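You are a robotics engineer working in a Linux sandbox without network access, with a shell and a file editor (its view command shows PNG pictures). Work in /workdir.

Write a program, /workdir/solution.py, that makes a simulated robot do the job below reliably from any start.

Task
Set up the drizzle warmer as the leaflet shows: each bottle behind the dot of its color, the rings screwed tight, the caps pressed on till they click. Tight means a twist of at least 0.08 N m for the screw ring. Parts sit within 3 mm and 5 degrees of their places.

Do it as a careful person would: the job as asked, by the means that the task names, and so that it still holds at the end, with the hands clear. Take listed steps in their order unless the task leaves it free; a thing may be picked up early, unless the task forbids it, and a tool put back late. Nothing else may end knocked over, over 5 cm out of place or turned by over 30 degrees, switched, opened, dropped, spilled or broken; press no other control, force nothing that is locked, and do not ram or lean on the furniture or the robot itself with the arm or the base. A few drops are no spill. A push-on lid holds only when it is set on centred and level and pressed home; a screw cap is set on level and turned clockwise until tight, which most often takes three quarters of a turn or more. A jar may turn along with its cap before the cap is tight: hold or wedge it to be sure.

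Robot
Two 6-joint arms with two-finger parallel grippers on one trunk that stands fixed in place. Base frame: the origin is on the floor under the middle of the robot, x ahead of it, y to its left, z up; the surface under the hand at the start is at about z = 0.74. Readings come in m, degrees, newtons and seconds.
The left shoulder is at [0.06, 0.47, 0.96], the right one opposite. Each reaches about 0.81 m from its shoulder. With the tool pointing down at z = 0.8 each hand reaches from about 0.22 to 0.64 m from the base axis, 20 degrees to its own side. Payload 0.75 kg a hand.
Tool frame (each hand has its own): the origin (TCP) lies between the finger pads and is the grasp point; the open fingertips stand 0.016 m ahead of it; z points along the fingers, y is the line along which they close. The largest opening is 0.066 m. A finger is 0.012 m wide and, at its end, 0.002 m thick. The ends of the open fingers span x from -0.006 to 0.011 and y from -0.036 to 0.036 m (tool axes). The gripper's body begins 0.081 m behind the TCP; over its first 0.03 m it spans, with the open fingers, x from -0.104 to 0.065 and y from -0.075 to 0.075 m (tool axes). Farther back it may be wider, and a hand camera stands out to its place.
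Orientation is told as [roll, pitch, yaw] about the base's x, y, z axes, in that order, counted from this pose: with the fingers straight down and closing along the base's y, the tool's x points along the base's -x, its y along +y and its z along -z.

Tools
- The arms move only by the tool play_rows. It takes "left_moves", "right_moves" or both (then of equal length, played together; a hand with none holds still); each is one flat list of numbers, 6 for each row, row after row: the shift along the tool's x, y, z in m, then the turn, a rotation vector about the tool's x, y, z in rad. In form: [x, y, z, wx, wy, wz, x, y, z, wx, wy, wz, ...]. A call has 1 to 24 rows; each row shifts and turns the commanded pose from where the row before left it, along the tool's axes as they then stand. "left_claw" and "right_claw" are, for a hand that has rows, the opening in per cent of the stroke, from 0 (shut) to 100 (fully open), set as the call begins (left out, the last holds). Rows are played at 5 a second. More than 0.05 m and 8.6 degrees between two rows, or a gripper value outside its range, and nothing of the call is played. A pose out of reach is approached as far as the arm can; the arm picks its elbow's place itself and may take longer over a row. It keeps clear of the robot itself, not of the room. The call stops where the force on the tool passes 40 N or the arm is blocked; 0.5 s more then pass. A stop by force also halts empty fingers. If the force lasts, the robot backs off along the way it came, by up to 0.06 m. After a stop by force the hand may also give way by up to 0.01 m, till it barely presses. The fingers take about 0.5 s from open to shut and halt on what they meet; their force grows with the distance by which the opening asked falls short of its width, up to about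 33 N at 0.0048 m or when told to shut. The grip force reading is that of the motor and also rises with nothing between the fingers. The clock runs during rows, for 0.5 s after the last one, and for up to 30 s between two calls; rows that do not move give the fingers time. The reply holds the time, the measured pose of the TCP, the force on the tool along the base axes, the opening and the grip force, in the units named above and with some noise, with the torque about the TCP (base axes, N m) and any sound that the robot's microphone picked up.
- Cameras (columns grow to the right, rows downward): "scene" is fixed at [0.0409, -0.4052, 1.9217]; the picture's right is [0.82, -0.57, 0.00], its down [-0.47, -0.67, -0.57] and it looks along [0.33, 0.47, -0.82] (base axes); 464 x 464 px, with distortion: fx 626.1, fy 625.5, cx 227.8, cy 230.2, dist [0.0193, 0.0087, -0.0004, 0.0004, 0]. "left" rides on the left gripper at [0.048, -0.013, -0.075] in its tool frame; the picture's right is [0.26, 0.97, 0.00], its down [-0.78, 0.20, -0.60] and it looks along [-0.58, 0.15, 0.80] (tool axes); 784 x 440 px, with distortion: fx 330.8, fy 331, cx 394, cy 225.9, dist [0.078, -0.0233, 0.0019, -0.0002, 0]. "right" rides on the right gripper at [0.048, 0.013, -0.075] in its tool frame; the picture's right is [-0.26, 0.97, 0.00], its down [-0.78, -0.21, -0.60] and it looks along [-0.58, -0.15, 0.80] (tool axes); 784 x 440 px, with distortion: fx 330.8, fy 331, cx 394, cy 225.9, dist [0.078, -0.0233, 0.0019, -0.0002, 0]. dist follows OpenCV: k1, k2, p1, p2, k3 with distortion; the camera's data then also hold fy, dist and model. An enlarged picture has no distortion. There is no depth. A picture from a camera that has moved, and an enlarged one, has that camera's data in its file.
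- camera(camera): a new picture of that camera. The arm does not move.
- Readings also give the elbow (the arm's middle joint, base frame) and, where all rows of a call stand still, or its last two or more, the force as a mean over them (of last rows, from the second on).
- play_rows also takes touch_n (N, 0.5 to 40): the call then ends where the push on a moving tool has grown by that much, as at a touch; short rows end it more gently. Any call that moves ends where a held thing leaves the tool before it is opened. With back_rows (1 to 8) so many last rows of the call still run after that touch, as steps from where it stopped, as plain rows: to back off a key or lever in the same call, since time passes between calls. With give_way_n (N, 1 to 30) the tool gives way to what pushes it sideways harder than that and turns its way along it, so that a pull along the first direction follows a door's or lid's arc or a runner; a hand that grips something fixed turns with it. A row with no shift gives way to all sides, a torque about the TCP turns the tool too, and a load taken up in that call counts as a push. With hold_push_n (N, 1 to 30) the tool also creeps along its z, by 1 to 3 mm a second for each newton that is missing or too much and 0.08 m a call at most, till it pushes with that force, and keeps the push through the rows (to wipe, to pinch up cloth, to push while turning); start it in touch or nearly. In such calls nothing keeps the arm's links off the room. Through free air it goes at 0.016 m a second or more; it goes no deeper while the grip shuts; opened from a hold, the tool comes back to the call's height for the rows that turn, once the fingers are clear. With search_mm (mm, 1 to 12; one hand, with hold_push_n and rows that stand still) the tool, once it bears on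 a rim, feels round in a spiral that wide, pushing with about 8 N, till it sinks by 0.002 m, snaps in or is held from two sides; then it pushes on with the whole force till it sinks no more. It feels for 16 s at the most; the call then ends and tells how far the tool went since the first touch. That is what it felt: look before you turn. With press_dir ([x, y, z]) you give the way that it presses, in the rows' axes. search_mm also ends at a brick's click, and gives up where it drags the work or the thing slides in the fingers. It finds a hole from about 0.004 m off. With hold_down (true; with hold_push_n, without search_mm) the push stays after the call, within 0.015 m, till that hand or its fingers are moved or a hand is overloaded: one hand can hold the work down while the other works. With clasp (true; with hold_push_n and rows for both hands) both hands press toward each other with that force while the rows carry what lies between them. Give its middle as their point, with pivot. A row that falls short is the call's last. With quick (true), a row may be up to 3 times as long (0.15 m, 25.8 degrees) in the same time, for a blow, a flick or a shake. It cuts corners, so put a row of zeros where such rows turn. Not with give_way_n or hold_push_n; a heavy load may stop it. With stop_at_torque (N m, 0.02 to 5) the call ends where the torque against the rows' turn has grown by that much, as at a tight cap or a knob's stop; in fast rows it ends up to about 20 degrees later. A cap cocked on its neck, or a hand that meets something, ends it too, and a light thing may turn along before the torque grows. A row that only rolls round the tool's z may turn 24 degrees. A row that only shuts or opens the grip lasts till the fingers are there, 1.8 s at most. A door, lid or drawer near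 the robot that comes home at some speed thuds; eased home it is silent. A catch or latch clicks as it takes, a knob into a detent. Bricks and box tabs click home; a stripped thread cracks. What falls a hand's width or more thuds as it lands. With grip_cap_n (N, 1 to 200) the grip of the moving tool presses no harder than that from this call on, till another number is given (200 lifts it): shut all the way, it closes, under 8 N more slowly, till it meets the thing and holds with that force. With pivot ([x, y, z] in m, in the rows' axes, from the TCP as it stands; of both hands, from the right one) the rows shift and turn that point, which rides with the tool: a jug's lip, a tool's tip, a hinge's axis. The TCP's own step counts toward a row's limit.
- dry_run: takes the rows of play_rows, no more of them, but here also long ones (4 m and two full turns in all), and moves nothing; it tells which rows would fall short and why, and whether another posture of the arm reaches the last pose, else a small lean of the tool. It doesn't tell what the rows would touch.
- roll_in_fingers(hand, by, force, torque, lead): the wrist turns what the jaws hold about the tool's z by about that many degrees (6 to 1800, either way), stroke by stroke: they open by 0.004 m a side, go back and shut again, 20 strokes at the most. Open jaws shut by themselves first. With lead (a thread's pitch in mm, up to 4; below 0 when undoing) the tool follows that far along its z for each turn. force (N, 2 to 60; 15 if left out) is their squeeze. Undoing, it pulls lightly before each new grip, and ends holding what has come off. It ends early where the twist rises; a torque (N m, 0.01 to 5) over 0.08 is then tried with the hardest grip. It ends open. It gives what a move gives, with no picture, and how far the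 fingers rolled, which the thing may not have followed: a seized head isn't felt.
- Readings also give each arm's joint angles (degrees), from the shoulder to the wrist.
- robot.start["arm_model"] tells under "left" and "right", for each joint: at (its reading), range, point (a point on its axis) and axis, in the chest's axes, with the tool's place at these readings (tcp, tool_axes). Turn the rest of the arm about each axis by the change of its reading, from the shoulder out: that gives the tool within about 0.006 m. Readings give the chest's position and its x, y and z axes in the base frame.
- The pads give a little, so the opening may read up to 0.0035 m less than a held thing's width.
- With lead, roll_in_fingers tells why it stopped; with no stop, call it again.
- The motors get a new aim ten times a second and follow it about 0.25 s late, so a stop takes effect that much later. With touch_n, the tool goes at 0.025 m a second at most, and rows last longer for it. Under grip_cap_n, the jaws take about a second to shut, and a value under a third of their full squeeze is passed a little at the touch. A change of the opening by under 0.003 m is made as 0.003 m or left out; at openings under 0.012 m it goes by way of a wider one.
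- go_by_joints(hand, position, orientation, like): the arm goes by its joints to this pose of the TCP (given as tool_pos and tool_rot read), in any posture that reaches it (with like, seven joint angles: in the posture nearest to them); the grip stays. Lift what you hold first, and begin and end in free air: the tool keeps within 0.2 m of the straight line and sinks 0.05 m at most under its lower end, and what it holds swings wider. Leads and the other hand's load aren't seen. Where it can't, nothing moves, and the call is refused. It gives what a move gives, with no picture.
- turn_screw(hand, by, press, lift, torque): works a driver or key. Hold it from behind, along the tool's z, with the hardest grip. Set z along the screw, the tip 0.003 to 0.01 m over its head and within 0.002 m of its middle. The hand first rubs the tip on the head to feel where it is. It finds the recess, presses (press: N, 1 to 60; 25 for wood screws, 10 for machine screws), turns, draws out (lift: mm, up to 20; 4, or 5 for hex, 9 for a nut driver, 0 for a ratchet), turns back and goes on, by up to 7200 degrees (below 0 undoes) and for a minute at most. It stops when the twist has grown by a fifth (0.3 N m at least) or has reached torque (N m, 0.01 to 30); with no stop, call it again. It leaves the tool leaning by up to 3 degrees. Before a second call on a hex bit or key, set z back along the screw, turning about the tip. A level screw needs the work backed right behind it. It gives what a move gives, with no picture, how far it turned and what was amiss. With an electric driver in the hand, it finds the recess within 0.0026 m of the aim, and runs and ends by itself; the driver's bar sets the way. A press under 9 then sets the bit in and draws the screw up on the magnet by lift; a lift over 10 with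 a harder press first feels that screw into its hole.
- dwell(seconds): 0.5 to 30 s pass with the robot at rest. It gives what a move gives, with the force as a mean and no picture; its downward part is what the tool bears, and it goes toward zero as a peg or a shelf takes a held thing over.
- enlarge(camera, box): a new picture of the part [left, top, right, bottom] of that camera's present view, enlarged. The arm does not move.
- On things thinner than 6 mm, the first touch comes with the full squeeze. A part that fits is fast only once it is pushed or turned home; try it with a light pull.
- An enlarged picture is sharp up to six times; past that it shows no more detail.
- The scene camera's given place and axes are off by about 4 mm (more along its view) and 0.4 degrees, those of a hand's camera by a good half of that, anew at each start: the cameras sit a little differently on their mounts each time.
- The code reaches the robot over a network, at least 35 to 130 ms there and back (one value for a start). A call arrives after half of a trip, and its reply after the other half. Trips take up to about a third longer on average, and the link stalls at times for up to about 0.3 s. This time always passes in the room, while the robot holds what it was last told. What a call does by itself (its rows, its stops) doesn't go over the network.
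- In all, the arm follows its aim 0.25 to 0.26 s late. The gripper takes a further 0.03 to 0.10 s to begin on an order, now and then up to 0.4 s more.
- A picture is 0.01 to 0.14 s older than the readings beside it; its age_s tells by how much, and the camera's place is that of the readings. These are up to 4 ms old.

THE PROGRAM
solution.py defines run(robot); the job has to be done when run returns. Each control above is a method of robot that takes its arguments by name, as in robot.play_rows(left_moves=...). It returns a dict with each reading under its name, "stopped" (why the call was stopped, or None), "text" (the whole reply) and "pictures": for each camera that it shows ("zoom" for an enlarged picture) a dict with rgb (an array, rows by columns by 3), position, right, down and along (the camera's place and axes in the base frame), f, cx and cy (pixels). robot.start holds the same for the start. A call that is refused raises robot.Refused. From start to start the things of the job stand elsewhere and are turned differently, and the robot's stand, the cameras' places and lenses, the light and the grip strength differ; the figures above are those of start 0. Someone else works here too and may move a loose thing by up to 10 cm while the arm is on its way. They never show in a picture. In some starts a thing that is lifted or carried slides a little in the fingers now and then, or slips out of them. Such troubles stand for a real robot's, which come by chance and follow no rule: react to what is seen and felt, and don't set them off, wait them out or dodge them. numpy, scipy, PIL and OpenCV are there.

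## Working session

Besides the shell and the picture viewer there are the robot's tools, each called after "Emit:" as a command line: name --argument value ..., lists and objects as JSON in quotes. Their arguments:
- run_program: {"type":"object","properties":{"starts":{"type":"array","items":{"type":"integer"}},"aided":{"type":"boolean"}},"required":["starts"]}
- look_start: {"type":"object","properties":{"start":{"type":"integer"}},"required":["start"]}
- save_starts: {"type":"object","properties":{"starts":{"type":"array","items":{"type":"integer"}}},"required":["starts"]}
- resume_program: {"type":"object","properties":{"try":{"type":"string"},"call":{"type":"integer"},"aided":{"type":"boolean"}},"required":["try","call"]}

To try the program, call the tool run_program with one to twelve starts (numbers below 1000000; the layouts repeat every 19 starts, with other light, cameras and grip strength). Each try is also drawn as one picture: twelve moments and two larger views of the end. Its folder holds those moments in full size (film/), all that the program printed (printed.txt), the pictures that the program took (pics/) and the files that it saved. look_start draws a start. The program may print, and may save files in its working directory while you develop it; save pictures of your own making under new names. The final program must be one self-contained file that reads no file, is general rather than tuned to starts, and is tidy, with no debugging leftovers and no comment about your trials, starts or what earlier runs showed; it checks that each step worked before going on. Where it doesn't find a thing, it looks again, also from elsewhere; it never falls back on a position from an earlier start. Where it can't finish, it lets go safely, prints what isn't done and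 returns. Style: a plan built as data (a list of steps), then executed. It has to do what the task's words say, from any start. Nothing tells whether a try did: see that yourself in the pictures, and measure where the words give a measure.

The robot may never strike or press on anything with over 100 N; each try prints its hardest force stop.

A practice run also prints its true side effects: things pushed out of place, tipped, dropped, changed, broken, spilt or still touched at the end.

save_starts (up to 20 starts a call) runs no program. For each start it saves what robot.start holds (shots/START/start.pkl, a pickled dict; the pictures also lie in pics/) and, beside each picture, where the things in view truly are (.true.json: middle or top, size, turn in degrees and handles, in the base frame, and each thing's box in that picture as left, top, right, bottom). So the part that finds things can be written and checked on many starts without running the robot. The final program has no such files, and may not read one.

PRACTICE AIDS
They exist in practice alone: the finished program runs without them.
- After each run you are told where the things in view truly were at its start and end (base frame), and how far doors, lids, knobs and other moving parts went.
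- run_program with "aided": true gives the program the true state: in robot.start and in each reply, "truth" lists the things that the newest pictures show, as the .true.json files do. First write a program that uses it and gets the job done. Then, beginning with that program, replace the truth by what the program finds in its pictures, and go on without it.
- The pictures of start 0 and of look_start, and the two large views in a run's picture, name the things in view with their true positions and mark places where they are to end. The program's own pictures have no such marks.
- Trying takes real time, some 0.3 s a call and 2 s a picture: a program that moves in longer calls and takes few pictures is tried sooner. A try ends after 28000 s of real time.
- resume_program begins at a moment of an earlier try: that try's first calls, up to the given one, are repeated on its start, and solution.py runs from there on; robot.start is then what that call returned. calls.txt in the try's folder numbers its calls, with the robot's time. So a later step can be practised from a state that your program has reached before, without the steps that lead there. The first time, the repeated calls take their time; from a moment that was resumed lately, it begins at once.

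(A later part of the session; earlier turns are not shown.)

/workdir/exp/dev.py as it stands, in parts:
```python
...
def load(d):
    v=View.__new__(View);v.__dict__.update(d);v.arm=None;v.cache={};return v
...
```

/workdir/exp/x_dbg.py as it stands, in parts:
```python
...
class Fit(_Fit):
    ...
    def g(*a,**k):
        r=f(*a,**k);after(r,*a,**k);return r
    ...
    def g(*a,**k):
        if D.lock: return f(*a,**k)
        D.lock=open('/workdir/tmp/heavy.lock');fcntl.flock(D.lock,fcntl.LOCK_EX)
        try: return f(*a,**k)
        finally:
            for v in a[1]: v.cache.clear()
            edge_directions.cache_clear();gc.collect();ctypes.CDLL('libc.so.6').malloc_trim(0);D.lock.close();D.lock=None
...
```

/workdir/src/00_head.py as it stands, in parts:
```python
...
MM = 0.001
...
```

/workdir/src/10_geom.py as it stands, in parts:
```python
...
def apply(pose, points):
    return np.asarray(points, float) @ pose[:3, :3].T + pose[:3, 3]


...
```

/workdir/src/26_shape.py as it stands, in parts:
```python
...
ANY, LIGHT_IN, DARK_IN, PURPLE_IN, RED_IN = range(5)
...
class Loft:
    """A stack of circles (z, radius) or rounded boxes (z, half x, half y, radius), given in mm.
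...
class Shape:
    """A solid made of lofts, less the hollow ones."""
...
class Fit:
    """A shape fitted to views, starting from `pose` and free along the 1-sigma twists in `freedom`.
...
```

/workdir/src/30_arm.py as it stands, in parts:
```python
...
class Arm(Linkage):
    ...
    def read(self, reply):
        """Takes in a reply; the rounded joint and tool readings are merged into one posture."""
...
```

```bash
cd /workdir && cat exp/refit.py; cat > exp/t_lin.py <<'EOF'
exec(open('/workdir/exp/dev.py').read())
def case(f):
    c=pickle.load(open(f,'rb'));c['views']=[load(v) for v in c['views']];return c
def mk(outer,inner,ro=(114.8,24.8,5.5),ri=(112.6,22.6,4),zi=45.2):
    return Shape(Loft([(0,*ro),(45.2,*ro)],rims={1:outer} if outer is not None else {}),Loft([(2,*ri),(zi,*ri),(46,*ri)],hollow=True,rims={1:inner} if inner is not None else {}))
VAR=dict(cur=mk(PURPLE_IN,None),LD=mk(LIGHT_IN,DARK_IN),AD=mk(ANY,DARK_IN),L=mk(LIGHT_IN,None),Dn=mk(None,DARK_IN))
if __name__=='__main__':
  for s,ns in((17,(2,4)),(19,(2,4)),(1,(2,4)),(3,(2,4)),(4,(2,4)),(14,(2,4)),(16,(3,5)),(5,(2,4)),(8,(2,))):
    for n in ns:
        c=case('runs/045_start%d/f%03d.pkl'%(s,n));print(s,n,end=' ')
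        for k,sh in VAR.items():
            f=Fit(sh,c['pose'],c['views'],c['freedom']);g=Fit(sh,c['pose'],c['views'],c['freedom']*4)
            d=lambda f:abs(apply(f.pose,[[.1,0,.045],[-.1,0,.045]])-apply(c['pose'],[[.1,0,.045],[-.1,0,.045]])).max()/MM
            print('| %s %.2f %.1f  %.2f %4.1f'%(k,f.support,d(f),g.support,d(g)),end=' ')
        print()
EOF
python exp/t_lin.py; awk '/== 1 /{p=1} p' runs/045_start5/printed.txt | grep "tip_in\|lower\|hold" | sed -n 5,22p | cut -c1-100
```

```text
exec(open('/workdir/exp/dev.py').read())
def case(run,n):
    d=pickle.load(open(glob.glob('/workdir/runs/%s*/f%03d.pkl'%(run,n))[0],'rb'));d['views']=[load(v) for v in d['views']];d['others']=[(globals()[k],p) for k,p in d['others']];return d
def refit(d,shape=None,**k): return Fit(shape or globals()[d['name'].upper()],k.get('pose',d['pose']),d['views'],k.get('freedom',d['freedom']),d['others'],k.get('coarse',True))
17 2 | cur 0.44 0.9  0.44  1.1 | LD 0.76 1.8  0.81  3.3 | AD 0.77 1.9  0.83  3.2 | L 0.70 5.4  0.94  5.7 | Dn 0.97 2.0  0.99  3.3 
17 4 | cur 0.07 0.6  0.29 10.9 | LD 0.79 2.5  0.84  3.2 | AD 0.84 3.3  0.87  3.3 | L 0.63 3.1  0.90  6.0 | Dn 0.95 3.1  0.98  3.2 
19 2 | cur 0.38 0.6  0.38  0.6 | LD 0.85 1.8  0.85  2.2 | AD 0.87 1.8  0.87  2.2 | L 0.85 5.1  0.87  5.0 | Dn 0.99 1.8  0.98  2.6 
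19 4 | cur 0.06 1.3  0.07  6.0 | LD 0.75 4.0  0.79  5.5 | AD 0.82 3.9  0.82  4.1 | L 0.61 2.8  0.89  8.1 | Dn 0.90 4.0  0.94  4.2 
1 2 | cur 0.38 0.6  0.38  0.6 | LD 0.82 1.4  0.83  1.9 | AD 0.85 1.5  0.85  1.9 | L 0.85 4.7  0.92  4.0 | Dn 0.99 1.4  0.98  2.3 
1 4 | cur 0.09 0.4  0.35 13.3 | LD 0.70 2.8  0.75  3.2 | AD 0.80 2.6  0.79  2.8 | L 0.72 4.2  0.88  8.1 | Dn 0.85 2.9  0.97  3.6 
3 2 | cur 0.37 1.0  0.38  1.4 | LD 0.76 2.4  0.83  4.9 | AD 0.79 2.4  0.83  3.3 | L 0.88 5.3  0.92  4.8 | Dn 0.97 2.2  0.98  3.7 
3 4 | cur 0.10 1.6  0.32 11.5 | LD 0.69 4.4  0.78  4.9 | AD 0.74 4.5  0.79  4.9 | L 0.61 3.4  0.85  7.5 | Dn 0.86 4.7  0.98  5.0 
4 2 | cur 0.30 0.4  0.30  0.4 | LD 0.75 2.0  0.76  4.9 | AD 0.77 1.6  0.77  1.4 | L 0.75 5.3  0.84  4.5 | Dn 0.86 1.6  0.98  4.2 
4 4 | cur 0.07 0.4  0.07  0.4 | LD 0.68 2.0  0.73  3.8 | AD 0.77 2.4  0.76  3.2 | L 0.67 4.6  0.71  4.4 | Dn 0.92 2.9  0.99  4.5 
14 2 | cur 0.33 0.9  0.33  0.9 | LD 0.84 1.6  0.86  2.1 | AD 0.86 1.6  0.88  2.1 | L 0.86 4.9  0.87  4.8 | Dn 0.98 1.5  0.99  2.5 
14 4 | cur 0.06 0.8  0.25 11.6 | LD 0.73 4.0  0.76  4.4 | AD 0.80 3.9  0.79  4.2 | L 0.62 3.7  0.87 10.2 | Dn 0.90 4.0  0.96  4.4 
16 3 | cur 0.36 0.2  0.36  1.1 | LD 0.83 1.2  0.81  4.7 | AD 0.90 1.1  0.91  2.6 | L 0.85 4.7  0.86  4.6 | Dn 0.98 1.6  0.99  2.6 
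16 5 | cur 0.06 0.7  0.25 12.4 | LD 0.76 4.6  0.79  4.9 | AD 0.84 4.3  0.85  4.8 | L 0.80 6.4  0.81  6.4 | Dn 0.92 4.5  0.97  5.0 
5 2 | cur 0.39 0.5  0.39  0.8 | LD 0.78 1.3  0.84  4.0 | AD 0.78 1.0  0.84  2.9 | L 0.91 4.2  0.93  3.9 | Dn 0.97 1.8  0.98  3.1 
5 4 | cur 0.10 2.6  0.39 16.3 | LD 0.39 4.8  0.80 17.6 | AD 0.43 4.8  0.82 17.8 | L 0.38 5.6  0.90 18.2 | Dn 0.25 3.0  0.98 18.0 
8 2 | cur 0.14 2.2  0.32  2.3 | LD 0.59 1.9  0.72  2.5 | AD 0.54 2.2  0.75  2.7 | L 0.74 3.1  0.79  3.6 | Dn 0.77 1.9  0.88  2.4 
    f5 check_hold liner sup 0.39 sh 0.67 d [-0.1  4.1 -2.3] [ 7.7 -0.3 -0.4]
    tip_in [ -1.4   0.9 -13.2] [ 0.2  0.0  0.1] F [-8.9  4.3  2.1]
    lower miss [  0.5   0.7 -11.5] F [-11.2   7.1  24.7]
    f7 check_hold liner sup 0.04 sh 0.67 d [-0.0  0.5 -0.4] [ 0.6 -0.0  0.0]
    f8 check_hold liner sup 0.38 sh 0.68 d [ 0.3  5.1 -0.8] [ 8.0 -0.3  0.1]
    tip_in [ -1.3   0.0 -11.8] [-0.1  0.1  0.0] F [-9.9  3.5  1.8]
    lower miss [-0.1  0.2 -0.3] F [-15.0   5.2   4.7]
    f10 check_hold liner sup 0.12 sh 0.69 d [ 0.1 -0.0  0.1] [ 0.1 -0.0  0.0]
    f11 check_hold liner sup 0.22 sh 0.70 d [ 0.1 -0.0  9.5] [-0.1 -0.0 -0.0]
    f12 check_hold liner sup 0.01 sh 0.70 d [ 0.0 -0.2  0.1] [-0.3  0.0  0.0]
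    f13 check_hold liner sup 0.36 sh 0.69 d [ 0.0 -0.6 -8.9] [ 0.3 -0.0  0.0]
    tip_in [ -1.3  -0.6 -11.8] [ 0.1  0.1 -0.2] F [-8.4  2.2  2.6]
    lower miss [ 1.0  2.1 -0.4] F [-6.6  1.1  7.8]
    f15 check_hold liner sup 0.08 sh 0.69 d [ 0.1  1.0 -0.9] [ 1.2 -0.1  0.0]
    f16 check_hold liner sup 0.20 sh 0.70 d [ 0.1  0.0  9.3] [-0.2  0.0  0.0]
    f17 check_hold liner sup 0.01 sh 0.70 d [-0.0 -0.1  0.2] [-0.2  0.0 -0.0]
    f18 check_hold liner sup 0.35 sh 0.67 d [  0.1   0.3 -11.9] [ 0.5 -0.0  0.2]
    tip_in [ -1.3   0.9 -11.4] [-0.1 -0.0 -0.2] F [-10.5   3.5   2.2]
```

```bash
cd /workdir && wc -l src/*.py && cat src/00_head.py src/10_geom.py src/26_shape.py
```

```text
    27 src/00_head.py
    84 src/10_geom.py
    75 src/20_kin.py
   106 src/25_view.py
   253 src/26_shape.py
   146 src/27_parts.py
   291 src/30_arm.py
   162 src/40_calib.py
   109 src/45_map.py
   153 src/46_find.py
    91 src/50_terrain.py
    91 src/55_route.py
   306 src/60_world.py
   147 src/65_handling.py
   499 src/70_job.py
    55 src/90_run.py
  2595 total
"""Sets up the drizzle warmer as its leaflet shows.

The arms first calibrate themselves from their own pictures. The plan (see PLAN) is then
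worked off step by step; every step looks, acts and checks its result.
Lengths are in metres and angles in radians unless a name or a docstring says otherwise.
"""
import collections
import contextlib
import functools
import itertools

import cv2
import numpy as np
from scipy import ndimage, sparse
from scipy.spatial import ConvexHull
from scipy.spatial.transform import Rotation

MM = 0.001
DEG = np.pi / 180
X, Y, Z = np.eye(3)
TABLE = 0.74


class Setback(Exception):
    """An attempt did not work out; the step may be tried again."""


# ---------------------------------------------------------------------------------------------
# Frames
# ---------------------------------------------------------------------------------------------

def turn(vector):
    """Rotation matrix of a rotation vector."""
    return cv2.Rodrigues(np.asarray(vector, float))[0]


def rotvec(matrix):
    return Rotation.from_matrix(matrix).as_rotvec()


def frame(position=(0, 0, 0), axes=np.eye(3)):
    out = np.eye(4)
    out[:3, :3], out[:3, 3] = axes, position
    return out


def flat(x, y, z, yaw=0.0):
    return frame((x, y, z), turn(Z * yaw))


def inverse(pose):
    return frame(-pose[:3, 3] @ pose[:3, :3], pose[:3, :3].T)


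def apply(pose, points):
    return np.asarray(points, float) @ pose[:3, :3].T + pose[:3, 3]


def shifted(pose, step):
    return frame(pose[:3, 3] + step, pose[:3, :3])


def nudged(pose, twist):
    """The pose shifted by twist[:3] and turned about its own origin by twist[3:]."""
    return frame(pose[:3, 3] + twist[:3], turn(twist[3:]) @ pose[:3, :3])


def difference(pose, other):
    """The twist that nudges `other` onto `pose`."""
    return np.r_[pose[:3, 3] - other[:3, 3], rotvec(pose[:3, :3] @ other[:3, :3].T)]


def swung(pose, point, vector):
    """The pose turned by a rotation vector about a point."""
    spin = turn(vector)
    return frame(point + spin @ (pose[:3, 3] - point), spin @ pose[:3, :3])


def norm(vector):
    return float(np.linalg.norm(vector))


def unit(vectors):
    return vectors / np.maximum(np.linalg.norm(vectors, axis=-1, keepdims=True), 1e-12)


def wrap(angle, period=2 * np.pi):
    return (angle + period / 2) % period - period / 2


def heading(vector):
    return np.arctan2(vector[1], vector[0])


def yaw_of(pose):
    return heading(pose[:3, 0])


def lean_of(pose):
    """Angle between the pose's z axis and the vertical."""
    return np.arccos(np.clip(pose[2, 2], -1, 1))


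DOWN = np.diag([-1.0, 1.0, -1.0])


def hand_pose(position, yaw, tilt=0.0):
    """Tool pose that faces `yaw` and points `tilt` forward of straight down."""
    return frame(position, turn(Z * yaw) @ turn(-Y * tilt) @ DOWN)


# ---------------------------------------------------------------------------------------------
# Shapes, and fitting their outlines to pictures
# ---------------------------------------------------------------------------------------------

# How the colour changes across an edge, going outward; ANY takes every change.
ANY, LIGHT_IN, DARK_IN, PURPLE_IN, RED_IN = range(5)
CUES = unit(np.array([[0, 0, 0], [-1, -1, -1], [1, 1, 1], [-1, 2, -1], [-2, 1, 1.0]])).astype(np.float32)
BINS = 16
AROUND = (np.arange(97) + 0.5) * 2 * np.pi / 96
MARCH = np.cumsum(0.6 * MM * 1.13 ** np.arange(28))


class Loft:
    """A stack of circles (z, radius) or rounded boxes (z, half x, half y, radius), given in mm.

    `rims` and `limbs` name the levels and the side bands whose edges show, each with its cue.
    """

    def __init__(self, levels, at=(0, 0), hollow=False, rims=None, limbs=None):
        rows = [row if len(row) == 4 else (row[0], row[1], row[1], row[1]) for row in levels]
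        self.levels, self.at = np.array(rows, float) * MM, np.array([*at, 0.0]) * MM
        self.hollow, self.rims, self.limbs = hollow, rims or {}, limbs or {}

    def rim(self, level, angles):
        """Points of a level whose outward directions have these angles."""
        z, half_x, half_y, radius = self.levels[level]
        out = np.c_[np.cos(angles), np.sin(angles), np.zeros(len(angles))]
        return self.at + np.sign(out) * [half_x - radius, half_y - radius, 0] + out * radius + Z * z, out

    def surface(self, spacing):
        """Points all over the side walls."""
        z = self.levels[:, 0]
        heights = np.unique(np.r_[z, np.arange(z[0], z[-1], 2 * spacing)])
        rims = np.array([self.evenly(level, spacing, self.levels[:, 1:3].max(0).sum() * 4)[0] for level in range(len(z))])
        return np.array([[np.interp(heights, z, column) for column in line.T] for line in rims.transpose(1, 0, 2)]
                        ).transpose(0, 2, 1).reshape(-1, 3)

    def evenly(self, level, spacing, length=None):
        """Evenly spaced points round a level, and their outward directions."""
        points, out = self.rim(level, AROUND)
        way = np.r_[0, np.cumsum(np.linalg.norm(np.diff(points, axis=0), axis=1))]
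        stops = np.linspace(0, way[-1], max(12, int((length or way[-1]) / spacing)), endpoint=False)
        points, out = (np.stack([np.interp(stops, way, c) for c in a.T], 1) for a in (points, out))
        return points, unit(out)

    def contains(self, points, slack):
        """Whether points lie more than `slack` inside the side walls."""
        local, z = points - self.at, self.levels[:, 0]
        half_x, half_y, radius = (np.interp(local[..., 2], z, self.levels[:, k]) for k in (1, 2, 3))
        dx, dy = abs(local[..., 0]) - half_x + radius, abs(local[..., 1]) - half_y + radius
        gap = np.hypot(np.maximum(dx, 0), np.maximum(dy, 0)) + np.minimum(np.maximum(dx, dy), 0) - radius
        return (gap < -slack) & (local[..., 2] > z[0] + slack) & (local[..., 2] < z[-1] - slack)

    def edges(self, eye, spacing):
        """Samples of the edges seen from `eye`, as (points, tangents, outward directions, cue)."""
        for level, cue in self.rims.items():
            points, out = self.evenly(level, spacing)
            yield points, np.cross(Z, out), out, cue
        for band, cue in self.limbs.items():
            (low, out), (high, _) = self.rim(band, AROUND), self.rim(band + 1, AROUND)
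            facing = (np.cross(np.cross(Z, out), high - low) * (eye - low)).sum(1)
            for k in np.nonzero(facing[:-1] * facing[1:] < 0)[0]:
                share = facing[k] / (facing[k] - facing[k + 1])
                angle = AROUND[k:k + 1] + share * (AROUND[1] - AROUND[0])
                (start, normal), (end, _) = self.rim(band, angle), self.rim(band + 1, angle)
                yield (*line_samples(start[0], end[0], normal[0], spacing), cue)


def line_samples(start, end, outward, spacing):
    count = max(2, int(norm(end - start) / spacing))
    points = start + (np.arange(count)[:, None] + 0.5) / count * (end - start)
    return points, np.tile(unit(end - start), (count, 1)), np.tile(outward, (count, 1))


class Shape:
    """A solid made of lofts, less the hollow ones."""

    def __init__(self, *lofts):
        self.lofts = lofts
        solid = [loft for loft in lofts if not loft.hollow]
        self.height = max(loft.levels[:, 0].max() for loft in solid)
        self.half = np.max([loft.levels[:, 1:3].max(0) + abs(loft.at[:2]) for loft in solid], axis=0)
        self.radius = max(norm(self.half - solid[0].levels[0, 3]) + solid[0].levels[0, 3], self.half.max())
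        self.surface = np.vstack([loft.surface(2.5 * MM) for loft in solid])

    def contains(self, points, slack=0.15 * MM):
        inside = np.any([loft.contains(points, slack) for loft in self.lofts if not loft.hollow], axis=0)
        for loft in self.lofts:
            if loft.hollow:
                inside &= ~loft.contains(points, -slack)
        return inside

    def hides(self, points, eye, slack=0.15 * MM):
        """Whether the solid stands between points and the eye (both in its own frame)."""
        ways = unit(eye - points)
        reach = norm([self.radius, self.height / 2])
        first = np.maximum(((Z * self.height / 2 - points) * ways).sum(1) - reach, 0)
        steps = np.r_[MARCH, np.linspace(0, 2 * reach, 30)[1:]]
        return self.contains(points[:, None] + ways[:, None] * (first[:, None] + steps)[..., None], slack).any(1)

    def edges(self, eye, spacing):
        return [edge for loft in self.lofts for edge in loft.edges(eye, spacing)]


class Outline:
    """The samples of a posed shape's edges that one view shows."""

    def __init__(self, shape, pose, view, others=(), pixels=6.0):
        eye = apply(inverse(pose), view.eye)
        edges = shape.edges(eye, max(pixels / view.scale(pose[:3, 3]), shape.radius / 45))
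        points, tangents, outward = (np.vstack([edge[k] for edge in edges]) for k in range(3))
        cues = np.concatenate([np.full(len(edge[0]), edge[3]) for edge in edges])
        facing = ~shape.hides(points, eye)
        points = apply(pose, points)
        spots = view.project(points)
        along = unit(view.project(points + 1e-4 * tangents @ pose[:3, :3].T) - spots)
        normals = np.c_[-along[:, 1], along[:, 0]]
        out = ((view.project(points + 1e-4 * outward @ pose[:3, :3].T) - spots) * normals).sum(1)
        shown = facing & view.shows(points, 4)
        if shape is not FINGERTIPS:
            shown &= ~view.behind_fingers(points)
        for other, place in others:
            if shown.any():
                shown[shown] = ~other.hides(apply(inverse(place), points[shown]),
                                            apply(inverse(place), view.eye), -0.7 * MM)
        self.view, self.share = view, shown.sum() / max(facing.sum(), 1)
        self.points, self.spots, self.cues = points[shown], spots[shown], cues[shown]
        self.normals = (normals * np.where(out < 0, -1, 1)[:, None])[shown]

    def slopes(self, origin, freedom):
        """Pixel motion of every sample for each column of `freedom` (twists about `origin`)."""
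        moves = freedom[:3].T[:, None] + np.cross(freedom[3:].T[:, None], self.points - origin)
        return (self.view.project(self.points + 0.01 * moves) - self.spots).transpose(1, 2, 0) / 0.01

    def nearest_edges(self, reach=4):
        """Distance along each normal to the best edge near the sample, and that edge's clearness."""
        steps = np.arange(-reach - 3, reach + 3.1, 0.5)
        along = self.normals[:, ::-1] * [-1, 1]
        grid = (self.spots[:, None] + steps[:, None] * self.normals[:, None]).astype(np.float32)
        colours = self.view.rgb.astype(np.float32)
        lines = np.mean([cv2.remap(colours, grid + (k * along[:, None]).astype(np.float32), None,
                                   cv2.INTER_LINEAR, borderMode=cv2.BORDER_REPLICATE)
                         for k in (-2, -1, 0, 1, 2)], axis=0)
        change = 2 * ndimage.gaussian_filter1d(lines, 1.6, axis=1, order=1) / (lines.mean(1, keepdims=True) + 20)
        strength = np.where((self.cues == ANY)[:, None], np.linalg.norm(change, axis=2),
                            np.einsum("nkc,nc->nk", change, CUES[self.cues]))
        before, here, after = strength[:, :-2], strength[:, 1:-1], strength[:, 2:]
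        peaks = np.where((here >= before) & (here > after), clearness(here, self.view), 0)
        best = (peaks * np.exp(-0.5 * (steps[1:-1] / (0.6 * reach)) ** 2)).argmax(1)
        a, b, c, clear = (values[np.arange(len(best)), best] for values in (before, here, after, peaks))
        return steps[1:-1][best] + 0.25 * np.clip((c - a) / np.maximum(2 * b - a - c, 1e-6), -1, 1), clear


def clearness(strength, view):
    """Maps an edge's contrast per pixel to 0..1."""
    power = np.maximum(strength, 0) ** 2
    return power / (power + view.faint ** 2)


@functools.lru_cache(12)
def edge_directions(view, cue, shrink):
    """For every direction, how clearly an edge of this cue lies at each pixel."""
    small = cv2.resize(view.rgb, None, fx=1 / shrink, fy=1 / shrink, interpolation=cv2.INTER_AREA)
    smooth = np.log(cv2.GaussianBlur(small.astype(np.float32), (0, 0), 0.9) + 20)
    dx, dy = (cv2.Sobel(smooth, cv2.CV_32F, i, 1 - i, scale=0.125) for i in (1, 0))
    if cue == ANY:
        xx, xy, yy = (dx * dx).sum(2), (dx * dy).sum(2), (dy * dy).sum(2)
        size, angle = np.sqrt(xx + yy), 0.5 * np.arctan2(2 * xy, xx - yy)
    else:
        size, angle = cv2.cartToPolar(dx @ CUES[cue], dy @ CUES[cue])
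    clear = 255 * clearness(size, view) * (0.4 + 0.6 * size / (cv2.dilate(size, np.ones((3, 3))) + 1e-6))
    agree = (np.cos(angle - k * np.float32(2 * np.pi / BINS)) for k in range(BINS))
    return np.array([(clear * np.square(np.square(a * a * (a > 0) if cue else a * a))).astype(np.uint8) for a in agree])


def edge_maps(view, cue, shrink, slack):
    """Like edge_directions, for edges within `slack` of each pixel."""
    maps, box = edge_directions(view, cue, shrink), (2 * slack + 1,) * 2
    return np.array([cv2.blur(cv2.dilate(m, np.ones(box)), box) for m in maps]) if slack else maps


def search(outlines, origin, freedom):
    """Coarse to fine: the mix of the freedoms that lays most samples on edges."""
    random = np.random.default_rng(0)
    outlines = [o for o in outlines if len(o.points)]
    slopes = [o.slopes(origin, freedom) for o in outlines]
    sway = np.sqrt(np.vstack([(s ** 2).sum(1) for s in slopes]).mean(0))
    trials = 1.3 * random.normal(size=(3000, len(sway)))
    blur = max(norm(sway) / 7, 1.0)
    for _ in range(5):
        score, count = -0.006 * (trials ** 2).sum(1), sum(min(len(o.points), 160) for o in outlines)
        for outline, slope in zip(outlines, slopes):
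            some = np.linspace(0, len(slope) - 1, min(len(slope), 160)).astype(int)
            shrink = 2 if outline.view.focal[0] > 600 or blur > 3 else 1
            bins = np.round(np.arctan2(*outline.normals[some].T[::-1]) * BINS / (2 * np.pi)).astype(int) % BINS
            spots = (outline.spots[some, :, None] + slope[some] @ trials.T + 0.5) / shrink
            for cue in set(outline.cues[some]):
                maps = edge_maps(outline.view, cue, shrink, int(blur / shrink))
                own = outline.cues[some] == cue
                u, v = (np.clip(spots[own, k], 0, maps.shape[2 - k] - 1).astype(int) for k in (0, 1))
                score += maps[bins[own, None], v, u].sum(0) / (255.0 * count)
        best = trials[np.argsort(-score)[:60]]
        jitter = np.minimum(0.8 * blur / np.maximum(sway, 1e-6), 0.4)
        trials = np.vstack([best, np.repeat(best, 24, 0) + jitter * random.normal(size=(1440, len(sway)))])
        blur = max(blur * 0.55, 0.7)
    return best[0]


class Fit:
    """A shape fitted to views, starting from `pose` and free along the 1-sigma twists in `freedom`.

    `support` is the share of the shown outline that lies on edges, `share` how much of it shows.
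    """

    def __init__(self, shape, pose, views, freedom, others=(), coarse=True):
        self.pose, self.support, self.share = pose, 0.0, 0.0
        origin, state = pose[:3, 3], np.zeros(freedom.shape[1])
        for reach in ([None] if coarse else []) + [4, 3, 2, 2]:
            self.outlines = [o for o in (Outline(shape, self.pose, v, others) for v in views) if len(o.points)]
            if sum(len(o.points) for o in self.outlines) < 12:
                self.support = 0.0
                return
            if reach is None:
                state = search(self.outlines, origin, freedom)
            else:
                state = self.refined(state, freedom, reach)
            self.pose = nudged(pose, freedom @ state)
        self.share = max(o.share for o in self.outlines)

    def refined(self, state, freedom, reach):
        slope = np.vstack([np.einsum("nak,na->nk", o.slopes(self.pose[:3, 3], freedom), o.normals)
                           for o in self.outlines])
        gap, clear = np.hstack([o.nearest_edges(reach) for o in self.outlines])
        near = np.concatenate([np.full(len(o.points), np.hypot(0.7, 0.1 * MM * o.view.scale(self.pose[:3, 3])))
                               for o in self.outlines])
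        change = np.zeros(len(state))
        for _ in range(4):
            agree = clear / (1 + ((gap - slope @ change) / near) ** 2) ** 2
            weight = agree / near ** 2 * min(1, 60 / len(gap))
            normal = slope.T @ (slope * weight[:, None]) + np.eye(len(state))
            change = np.linalg.solve(normal, slope.T @ (weight * gap) - state)
        self.support = float((clear / (1 + ((gap - slope @ change) / (1.5 * near)) ** 4)).mean())
        self.covariance = freedom @ np.linalg.inv(normal) @ freedom.T
        return state + change


def freedoms(shift=(0, 0, 0), spin=(0, 0, 0), axes=np.eye(3), lever=(0, 0, 0)):
    """Twists along and about `axes` (mm, degrees); `lever` leads from the turns' centre to the origin."""
    shifts = [np.r_[axis * size * MM, 0, 0, 0] for axis, size in zip(axes.T, shift) if size]
    spins = [np.r_[np.cross(axis, lever), axis] * size * DEG for axis, size in zip(axes.T, spin) if size]
    return np.array(shifts + spins).T
```

```bash
cd /workdir && cat src/27_parts.py
```

```text
# ---------------------------------------------------------------------------------------------
# The kit and the gripper. Every part's origin is the middle of its foot. The warmer's origin lies
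# under the middle of its well, its x axis runs along the well and its dots are on the -y side.
# ---------------------------------------------------------------------------------------------

SLOT_X = (-84, -28, 28, 84)
DOT_Y, DOT_RADIUS = -46, 9.4
PROBE_HOLE = (135, 0)

WARMER = Shape(
    Loft([(0, 152, 56, 8), (50, 152, 56, 8)], at=(0, -12), rims={1: LIGHT_IN}),
    Loft([(16, 115.8, 25.8, 1.5), (50, 115.8, 25.8, 1.5)], hollow=True, rims={1: DARK_IN}),
    Loft([(16, 2.6, 2.6, 1.6), (50, 2.6, 2.6, 1.6)], at=PROBE_HOLE, hollow=True, rims={1: DARK_IN}),
    *[Loft([(49.9, DOT_RADIUS), (50, DOT_RADIUS)], at=(x, DOT_Y), rims={1: DARK_IN}) for x in SLOT_X])
LINER = Shape(
    Loft([(0, 114.8, 24.8, 5.5), (45.2, 114.8, 24.8, 5.5)], rims={1: PURPLE_IN}),
    Loft([(2, 112.6, 22.6, 4), (46, 112.6, 22.6, 4)], hollow=True))
COVER = Shape(
    Loft([(0, 119, 29, 1), (13, 119, 29, 1)], rims={1: PURPLE_IN}),
    Loft([(0, 116, 26, 1), (9, 116, 26, 1)], hollow=True),
    *[Loft([(9, 18.8, 18.8, 7), (13, 18.8, 18.8, 7)], at=(x, 0), hollow=True, rims={0: ANY, 1: ANY}) for x in SLOT_X])
BOTTLE = Shape(
    Loft([(0, 18, 18, 8.5), (72, 18, 18, 8.5), (78.7, 18, 18, 8.5), (86, 12.2, 12.2, 5.5)],
         rims={0: ANY, 1: ANY, 2: ANY, 3: ANY}, limbs={0: ANY, 1: ANY}),
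    Loft([(86, 11.5), (93, 11.5), (94, 12.2), (100.5, 12.2), (102, 11.4)], rims={4: ANY}),
    Loft([(102, 7.9), (107.8, 7.9), (110, 6.5)], rims={2: ANY}, limbs={0: ANY}),
    Loft([(110, 5), (110.05, 5)], rims={1: DARK_IN}))
NOZZLE = Shape(
    Loft([(0, 12), (2, 12)], rims={1: ANY}),
    Loft([(2, 9.5), (13, 9.5), (24, 6.05)], rims={0: ANY, 2: ANY}, limbs={0: ANY, 1: ANY}),
    Loft([(24, 4), (31.3, 4), (33, 2.8)], rims={2: ANY}, limbs={0: ANY}),
    Loft([(30, 1.3), (33, 1.3)], hollow=True, rims={1: DARK_IN}))
RING = Shape(
    Loft([(0, 16.6), (13, 16.6), (14, 15.5)], rims={0: ANY, 1: ANY}, limbs={0: ANY}),
    Loft([(0, 13), (11.3, 13), (11.4, 10.5), (14, 10.5)], hollow=True, rims={3: ANY}))
CAP = Shape(
    Loft([(0, 7), (9.4, 7), (16, 7), (18, 6.3), (19, 5.4)], rims={0: ANY, 1: ANY, 3: ANY, 4: ANY}, limbs={0: ANY, 1: ANY}),
    Loft([(0, 4.3), (9, 4.3)], hollow=True, rims={0: DARK_IN}))
PROBE = Shape(
    Loft([(66, 4), (68.3, 14.4), (79.3, 14.4), (80.5, 13)], rims={1: ANY, 2: ANY, 3: ANY}, limbs={1: ANY}),
    Loft([(0, 0.5), (3, 2), (66, 2)], limbs={0: ANY, 1: ANY}))
STAND = Shape(
    Loft([(0, 25, 25, 1), (42, 25, 25, 1)], rims={1: ANY}),
    Loft([(10, 2.6), (42, 2.6)], hollow=True, rims={1: DARK_IN}))

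FINGERTIP = np.array([4.3, 0, 16.4]) * MM
PITCH_STEP = 7.5
ALL_ROUND = np.arange(0, 360, 7.5)


class Grip:
    """Where the fingers take a part (mm, degrees): their tips `height` above its foot, where it is
    `width` wide. The tool may face `facings` in the part's frame, pitch about its closing line by
    up to `pitch`, and leans across that line by `lean`. A `makeshift` serves only to move the part.
    """

    def __init__(self, height, width, pitch, facings=ALL_ROUND, lean=0, cost=0.0, makeshift=False):
        self.height, self.width, self.lean = height * MM, width * MM, lean * DEG
        self.pitches = np.arange(-(pitch // PITCH_STEP), pitch // PITCH_STEP + 1) * PITCH_STEP
        self.facings, self.cost, self.makeshift = facings, cost, makeshift


class Hold:
    """A grip at one facing and pitch; `tool` is the tool's pose in the part's frame."""

    def __init__(self, grip, facing, pitch):
        self.grip, self.facing, self.pitch = grip, facing * DEG, pitch * DEG
        axes = turn(Z * self.facing) @ turn(X * grip.lean) @ turn(-Y * self.pitch) @ DOWN
        tips = Z * (grip.height + (2 + 4 * abs(np.sin(self.pitch))) * MM) + axes[:, 2] * 2 * MM
        self.tool = frame(tips - axes @ FINGERTIP, axes)


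class Kind:
    """A sort of part.

    period: the turn about its axis after which it looks the same (0 if round);
    sure: the support from which a sighting needs no closer look;
    rests: the ways it can lie on the table, as (lean of its axis, height of its origin);
    tint: how its colour differs from the table's; marks: points on it (mm) that help to calibrate.
    Holds that differ only by the part's symmetry form a family; neighbours differ by a pitch step.
    """

    def __init__(self, name, shape, count, period, sure, rests, grips=(), tint=None, marks=()):
        self.name, self.shape, self.count, self.period, self.sure = name, shape, count, period * DEG, sure
        self.tint, self.marks = tint, np.array(marks) * MM
        self.rests = [frame((-np.sin(lean * DEG) * shape.height / 2, 0, lift * MM), turn(Y * lean * DEG))
                      for lean, lift in rests]
        self.holds, members = [], {}
        for grip in grips:
            for facing, pitch in itertools.product(grip.facings, grip.pitches):
                members.setdefault((grip, facing % period if period else 0, pitch), []).append(len(self.holds))
                self.holds.append(Hold(grip, facing, pitch))
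        self.tools = np.array([hold.tool for hold in self.holds])
        self.widths, self.leans = np.array([(hold.grip.width, hold.grip.lean) for hold in self.holds]).reshape(-1, 2).T
        self.families = np.array(list(members.values()))
        order = {family: index for index, family in enumerate(members)}
        self.neighbours = np.array([[order.get((grip, facing, pitch + step * PITCH_STEP), index) for step in (0, -1, 1)]
                                    for (grip, facing, pitch), index in order.items()])


UPRIGHT, ALONG, ACROSS = (0, 0), (0, 180), (90, 270)
PURPLE, RED = unit(np.array([[1, -6, 5], [9, -5, -4.0]]))
KINDS = {kind.name: kind for kind in (
    Kind("warmer", WARMER, 1, 360, 0.4, [UPRIGHT], marks=[(x, y, 50) for x in (-100, 100) for y in (-46, 26)]),
    Kind("cover", COVER, 1, 180, 0.55, [UPRIGHT], [Grip(3, 58, 45, ALONG), Grip(5, 18.4, 38, ACROSS, cost=2)],
         PURPLE, [(-84, 0, 12), (84, 0, 12)]),
    Kind("liner", LINER, 1, 180, 0.3, [UPRIGHT],
         [Grip(28, 50, 45, ALONG), Grip(37, 50, 45, ALONG, cost=2)] + [Grip(30, 52, 30, ALONG, lean, cost=5) for lean in (-14, 14)]),
    Kind("stand", STAND, 1, 90, 0.6, [UPRIGHT]),
    Kind("bottle", BOTTLE, 4, 90, 0.44, [UPRIGHT, (90, 18)], [Grip(90, 24.4, 143, ALL_ROUND[::2])], marks=[(0, 0, 85)]),
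    Kind("ring", RING, 4, 0, 0.55, [UPRIGHT, (90, 16.4), (180, 14)],
         [Grip(4, 32.8, 180), Grip(7, 32.8, 53, cost=2, makeshift=True)], PURPLE, [(0, 0, 11)]),
    Kind("cap", CAP, 4, 0, 0.7, [UPRIGHT, (90, 7), (180, 19)],
         [Grip(5, 14, 180), Grip(7.5, 19, 0, lean=90, cost=2, makeshift=True)], RED),
    Kind("thermometer", PROBE, 1, 0, 0.6, [(79.3, 1.4)], [Grip(69, 28.8, 128)]),
    Kind("nozzle", NOZZLE, 4, 0, 0.6, [UPRIGHT, (105, 12.1)],
         [Grip(5, 19, 158), Grip(24, 8, 53, cost=3, makeshift=True)]))}

# One finger in the tool frame (mm), with y counted outward from its tip.
FINGER_PIECES = [np.array([[-0.9, 0, 16.3], [9.4, 0, 16.5], [9.4, 2, 16.5], [-0.9, 2, 16.3],
                           [-24, 6.3, -48], [20.3, 5.4, -38], [20.3, 24.4, -38], [-24, 30, -48]]),
                 np.array([(x, y, z) for x, z in ((15, -37), (26, -45), (28, -51), (25, -57), (20, -71),
                                                  (-31, -71), (-30, -50)) for y in (6, 30)])]
FINGER_PLANES = [ConvexHull(piece * MM).equations for piece in FINGER_PIECES]
FINGER_EDGES = [([9.38, 0, 16.51], [-0.87, -0.16, 16.2], Z),
                ([-0.87, -0.16, 16.2], [-15.22, 3.78, -23.8], -X),
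                ([9.19, 2.89, 14.56], [14.97, 14.44, -13.44], X)]


class Fingertips:
    """The edges that the open fingers show against the room."""
    radius = 0.04

    @staticmethod
    def edges(eye, spacing):
        return [(*line_samples(*((np.array([start, end]) * MM + Y * STROKE / 2) * [1, side, 1]), out, spacing), DARK_IN)
                for start, end, out in FINGER_EDGES for side in (1, -1)]

    @staticmethod
    def hides(points, eye):
        return np.zeros(len(points), bool)


FINGERTIPS = Fingertips()
```

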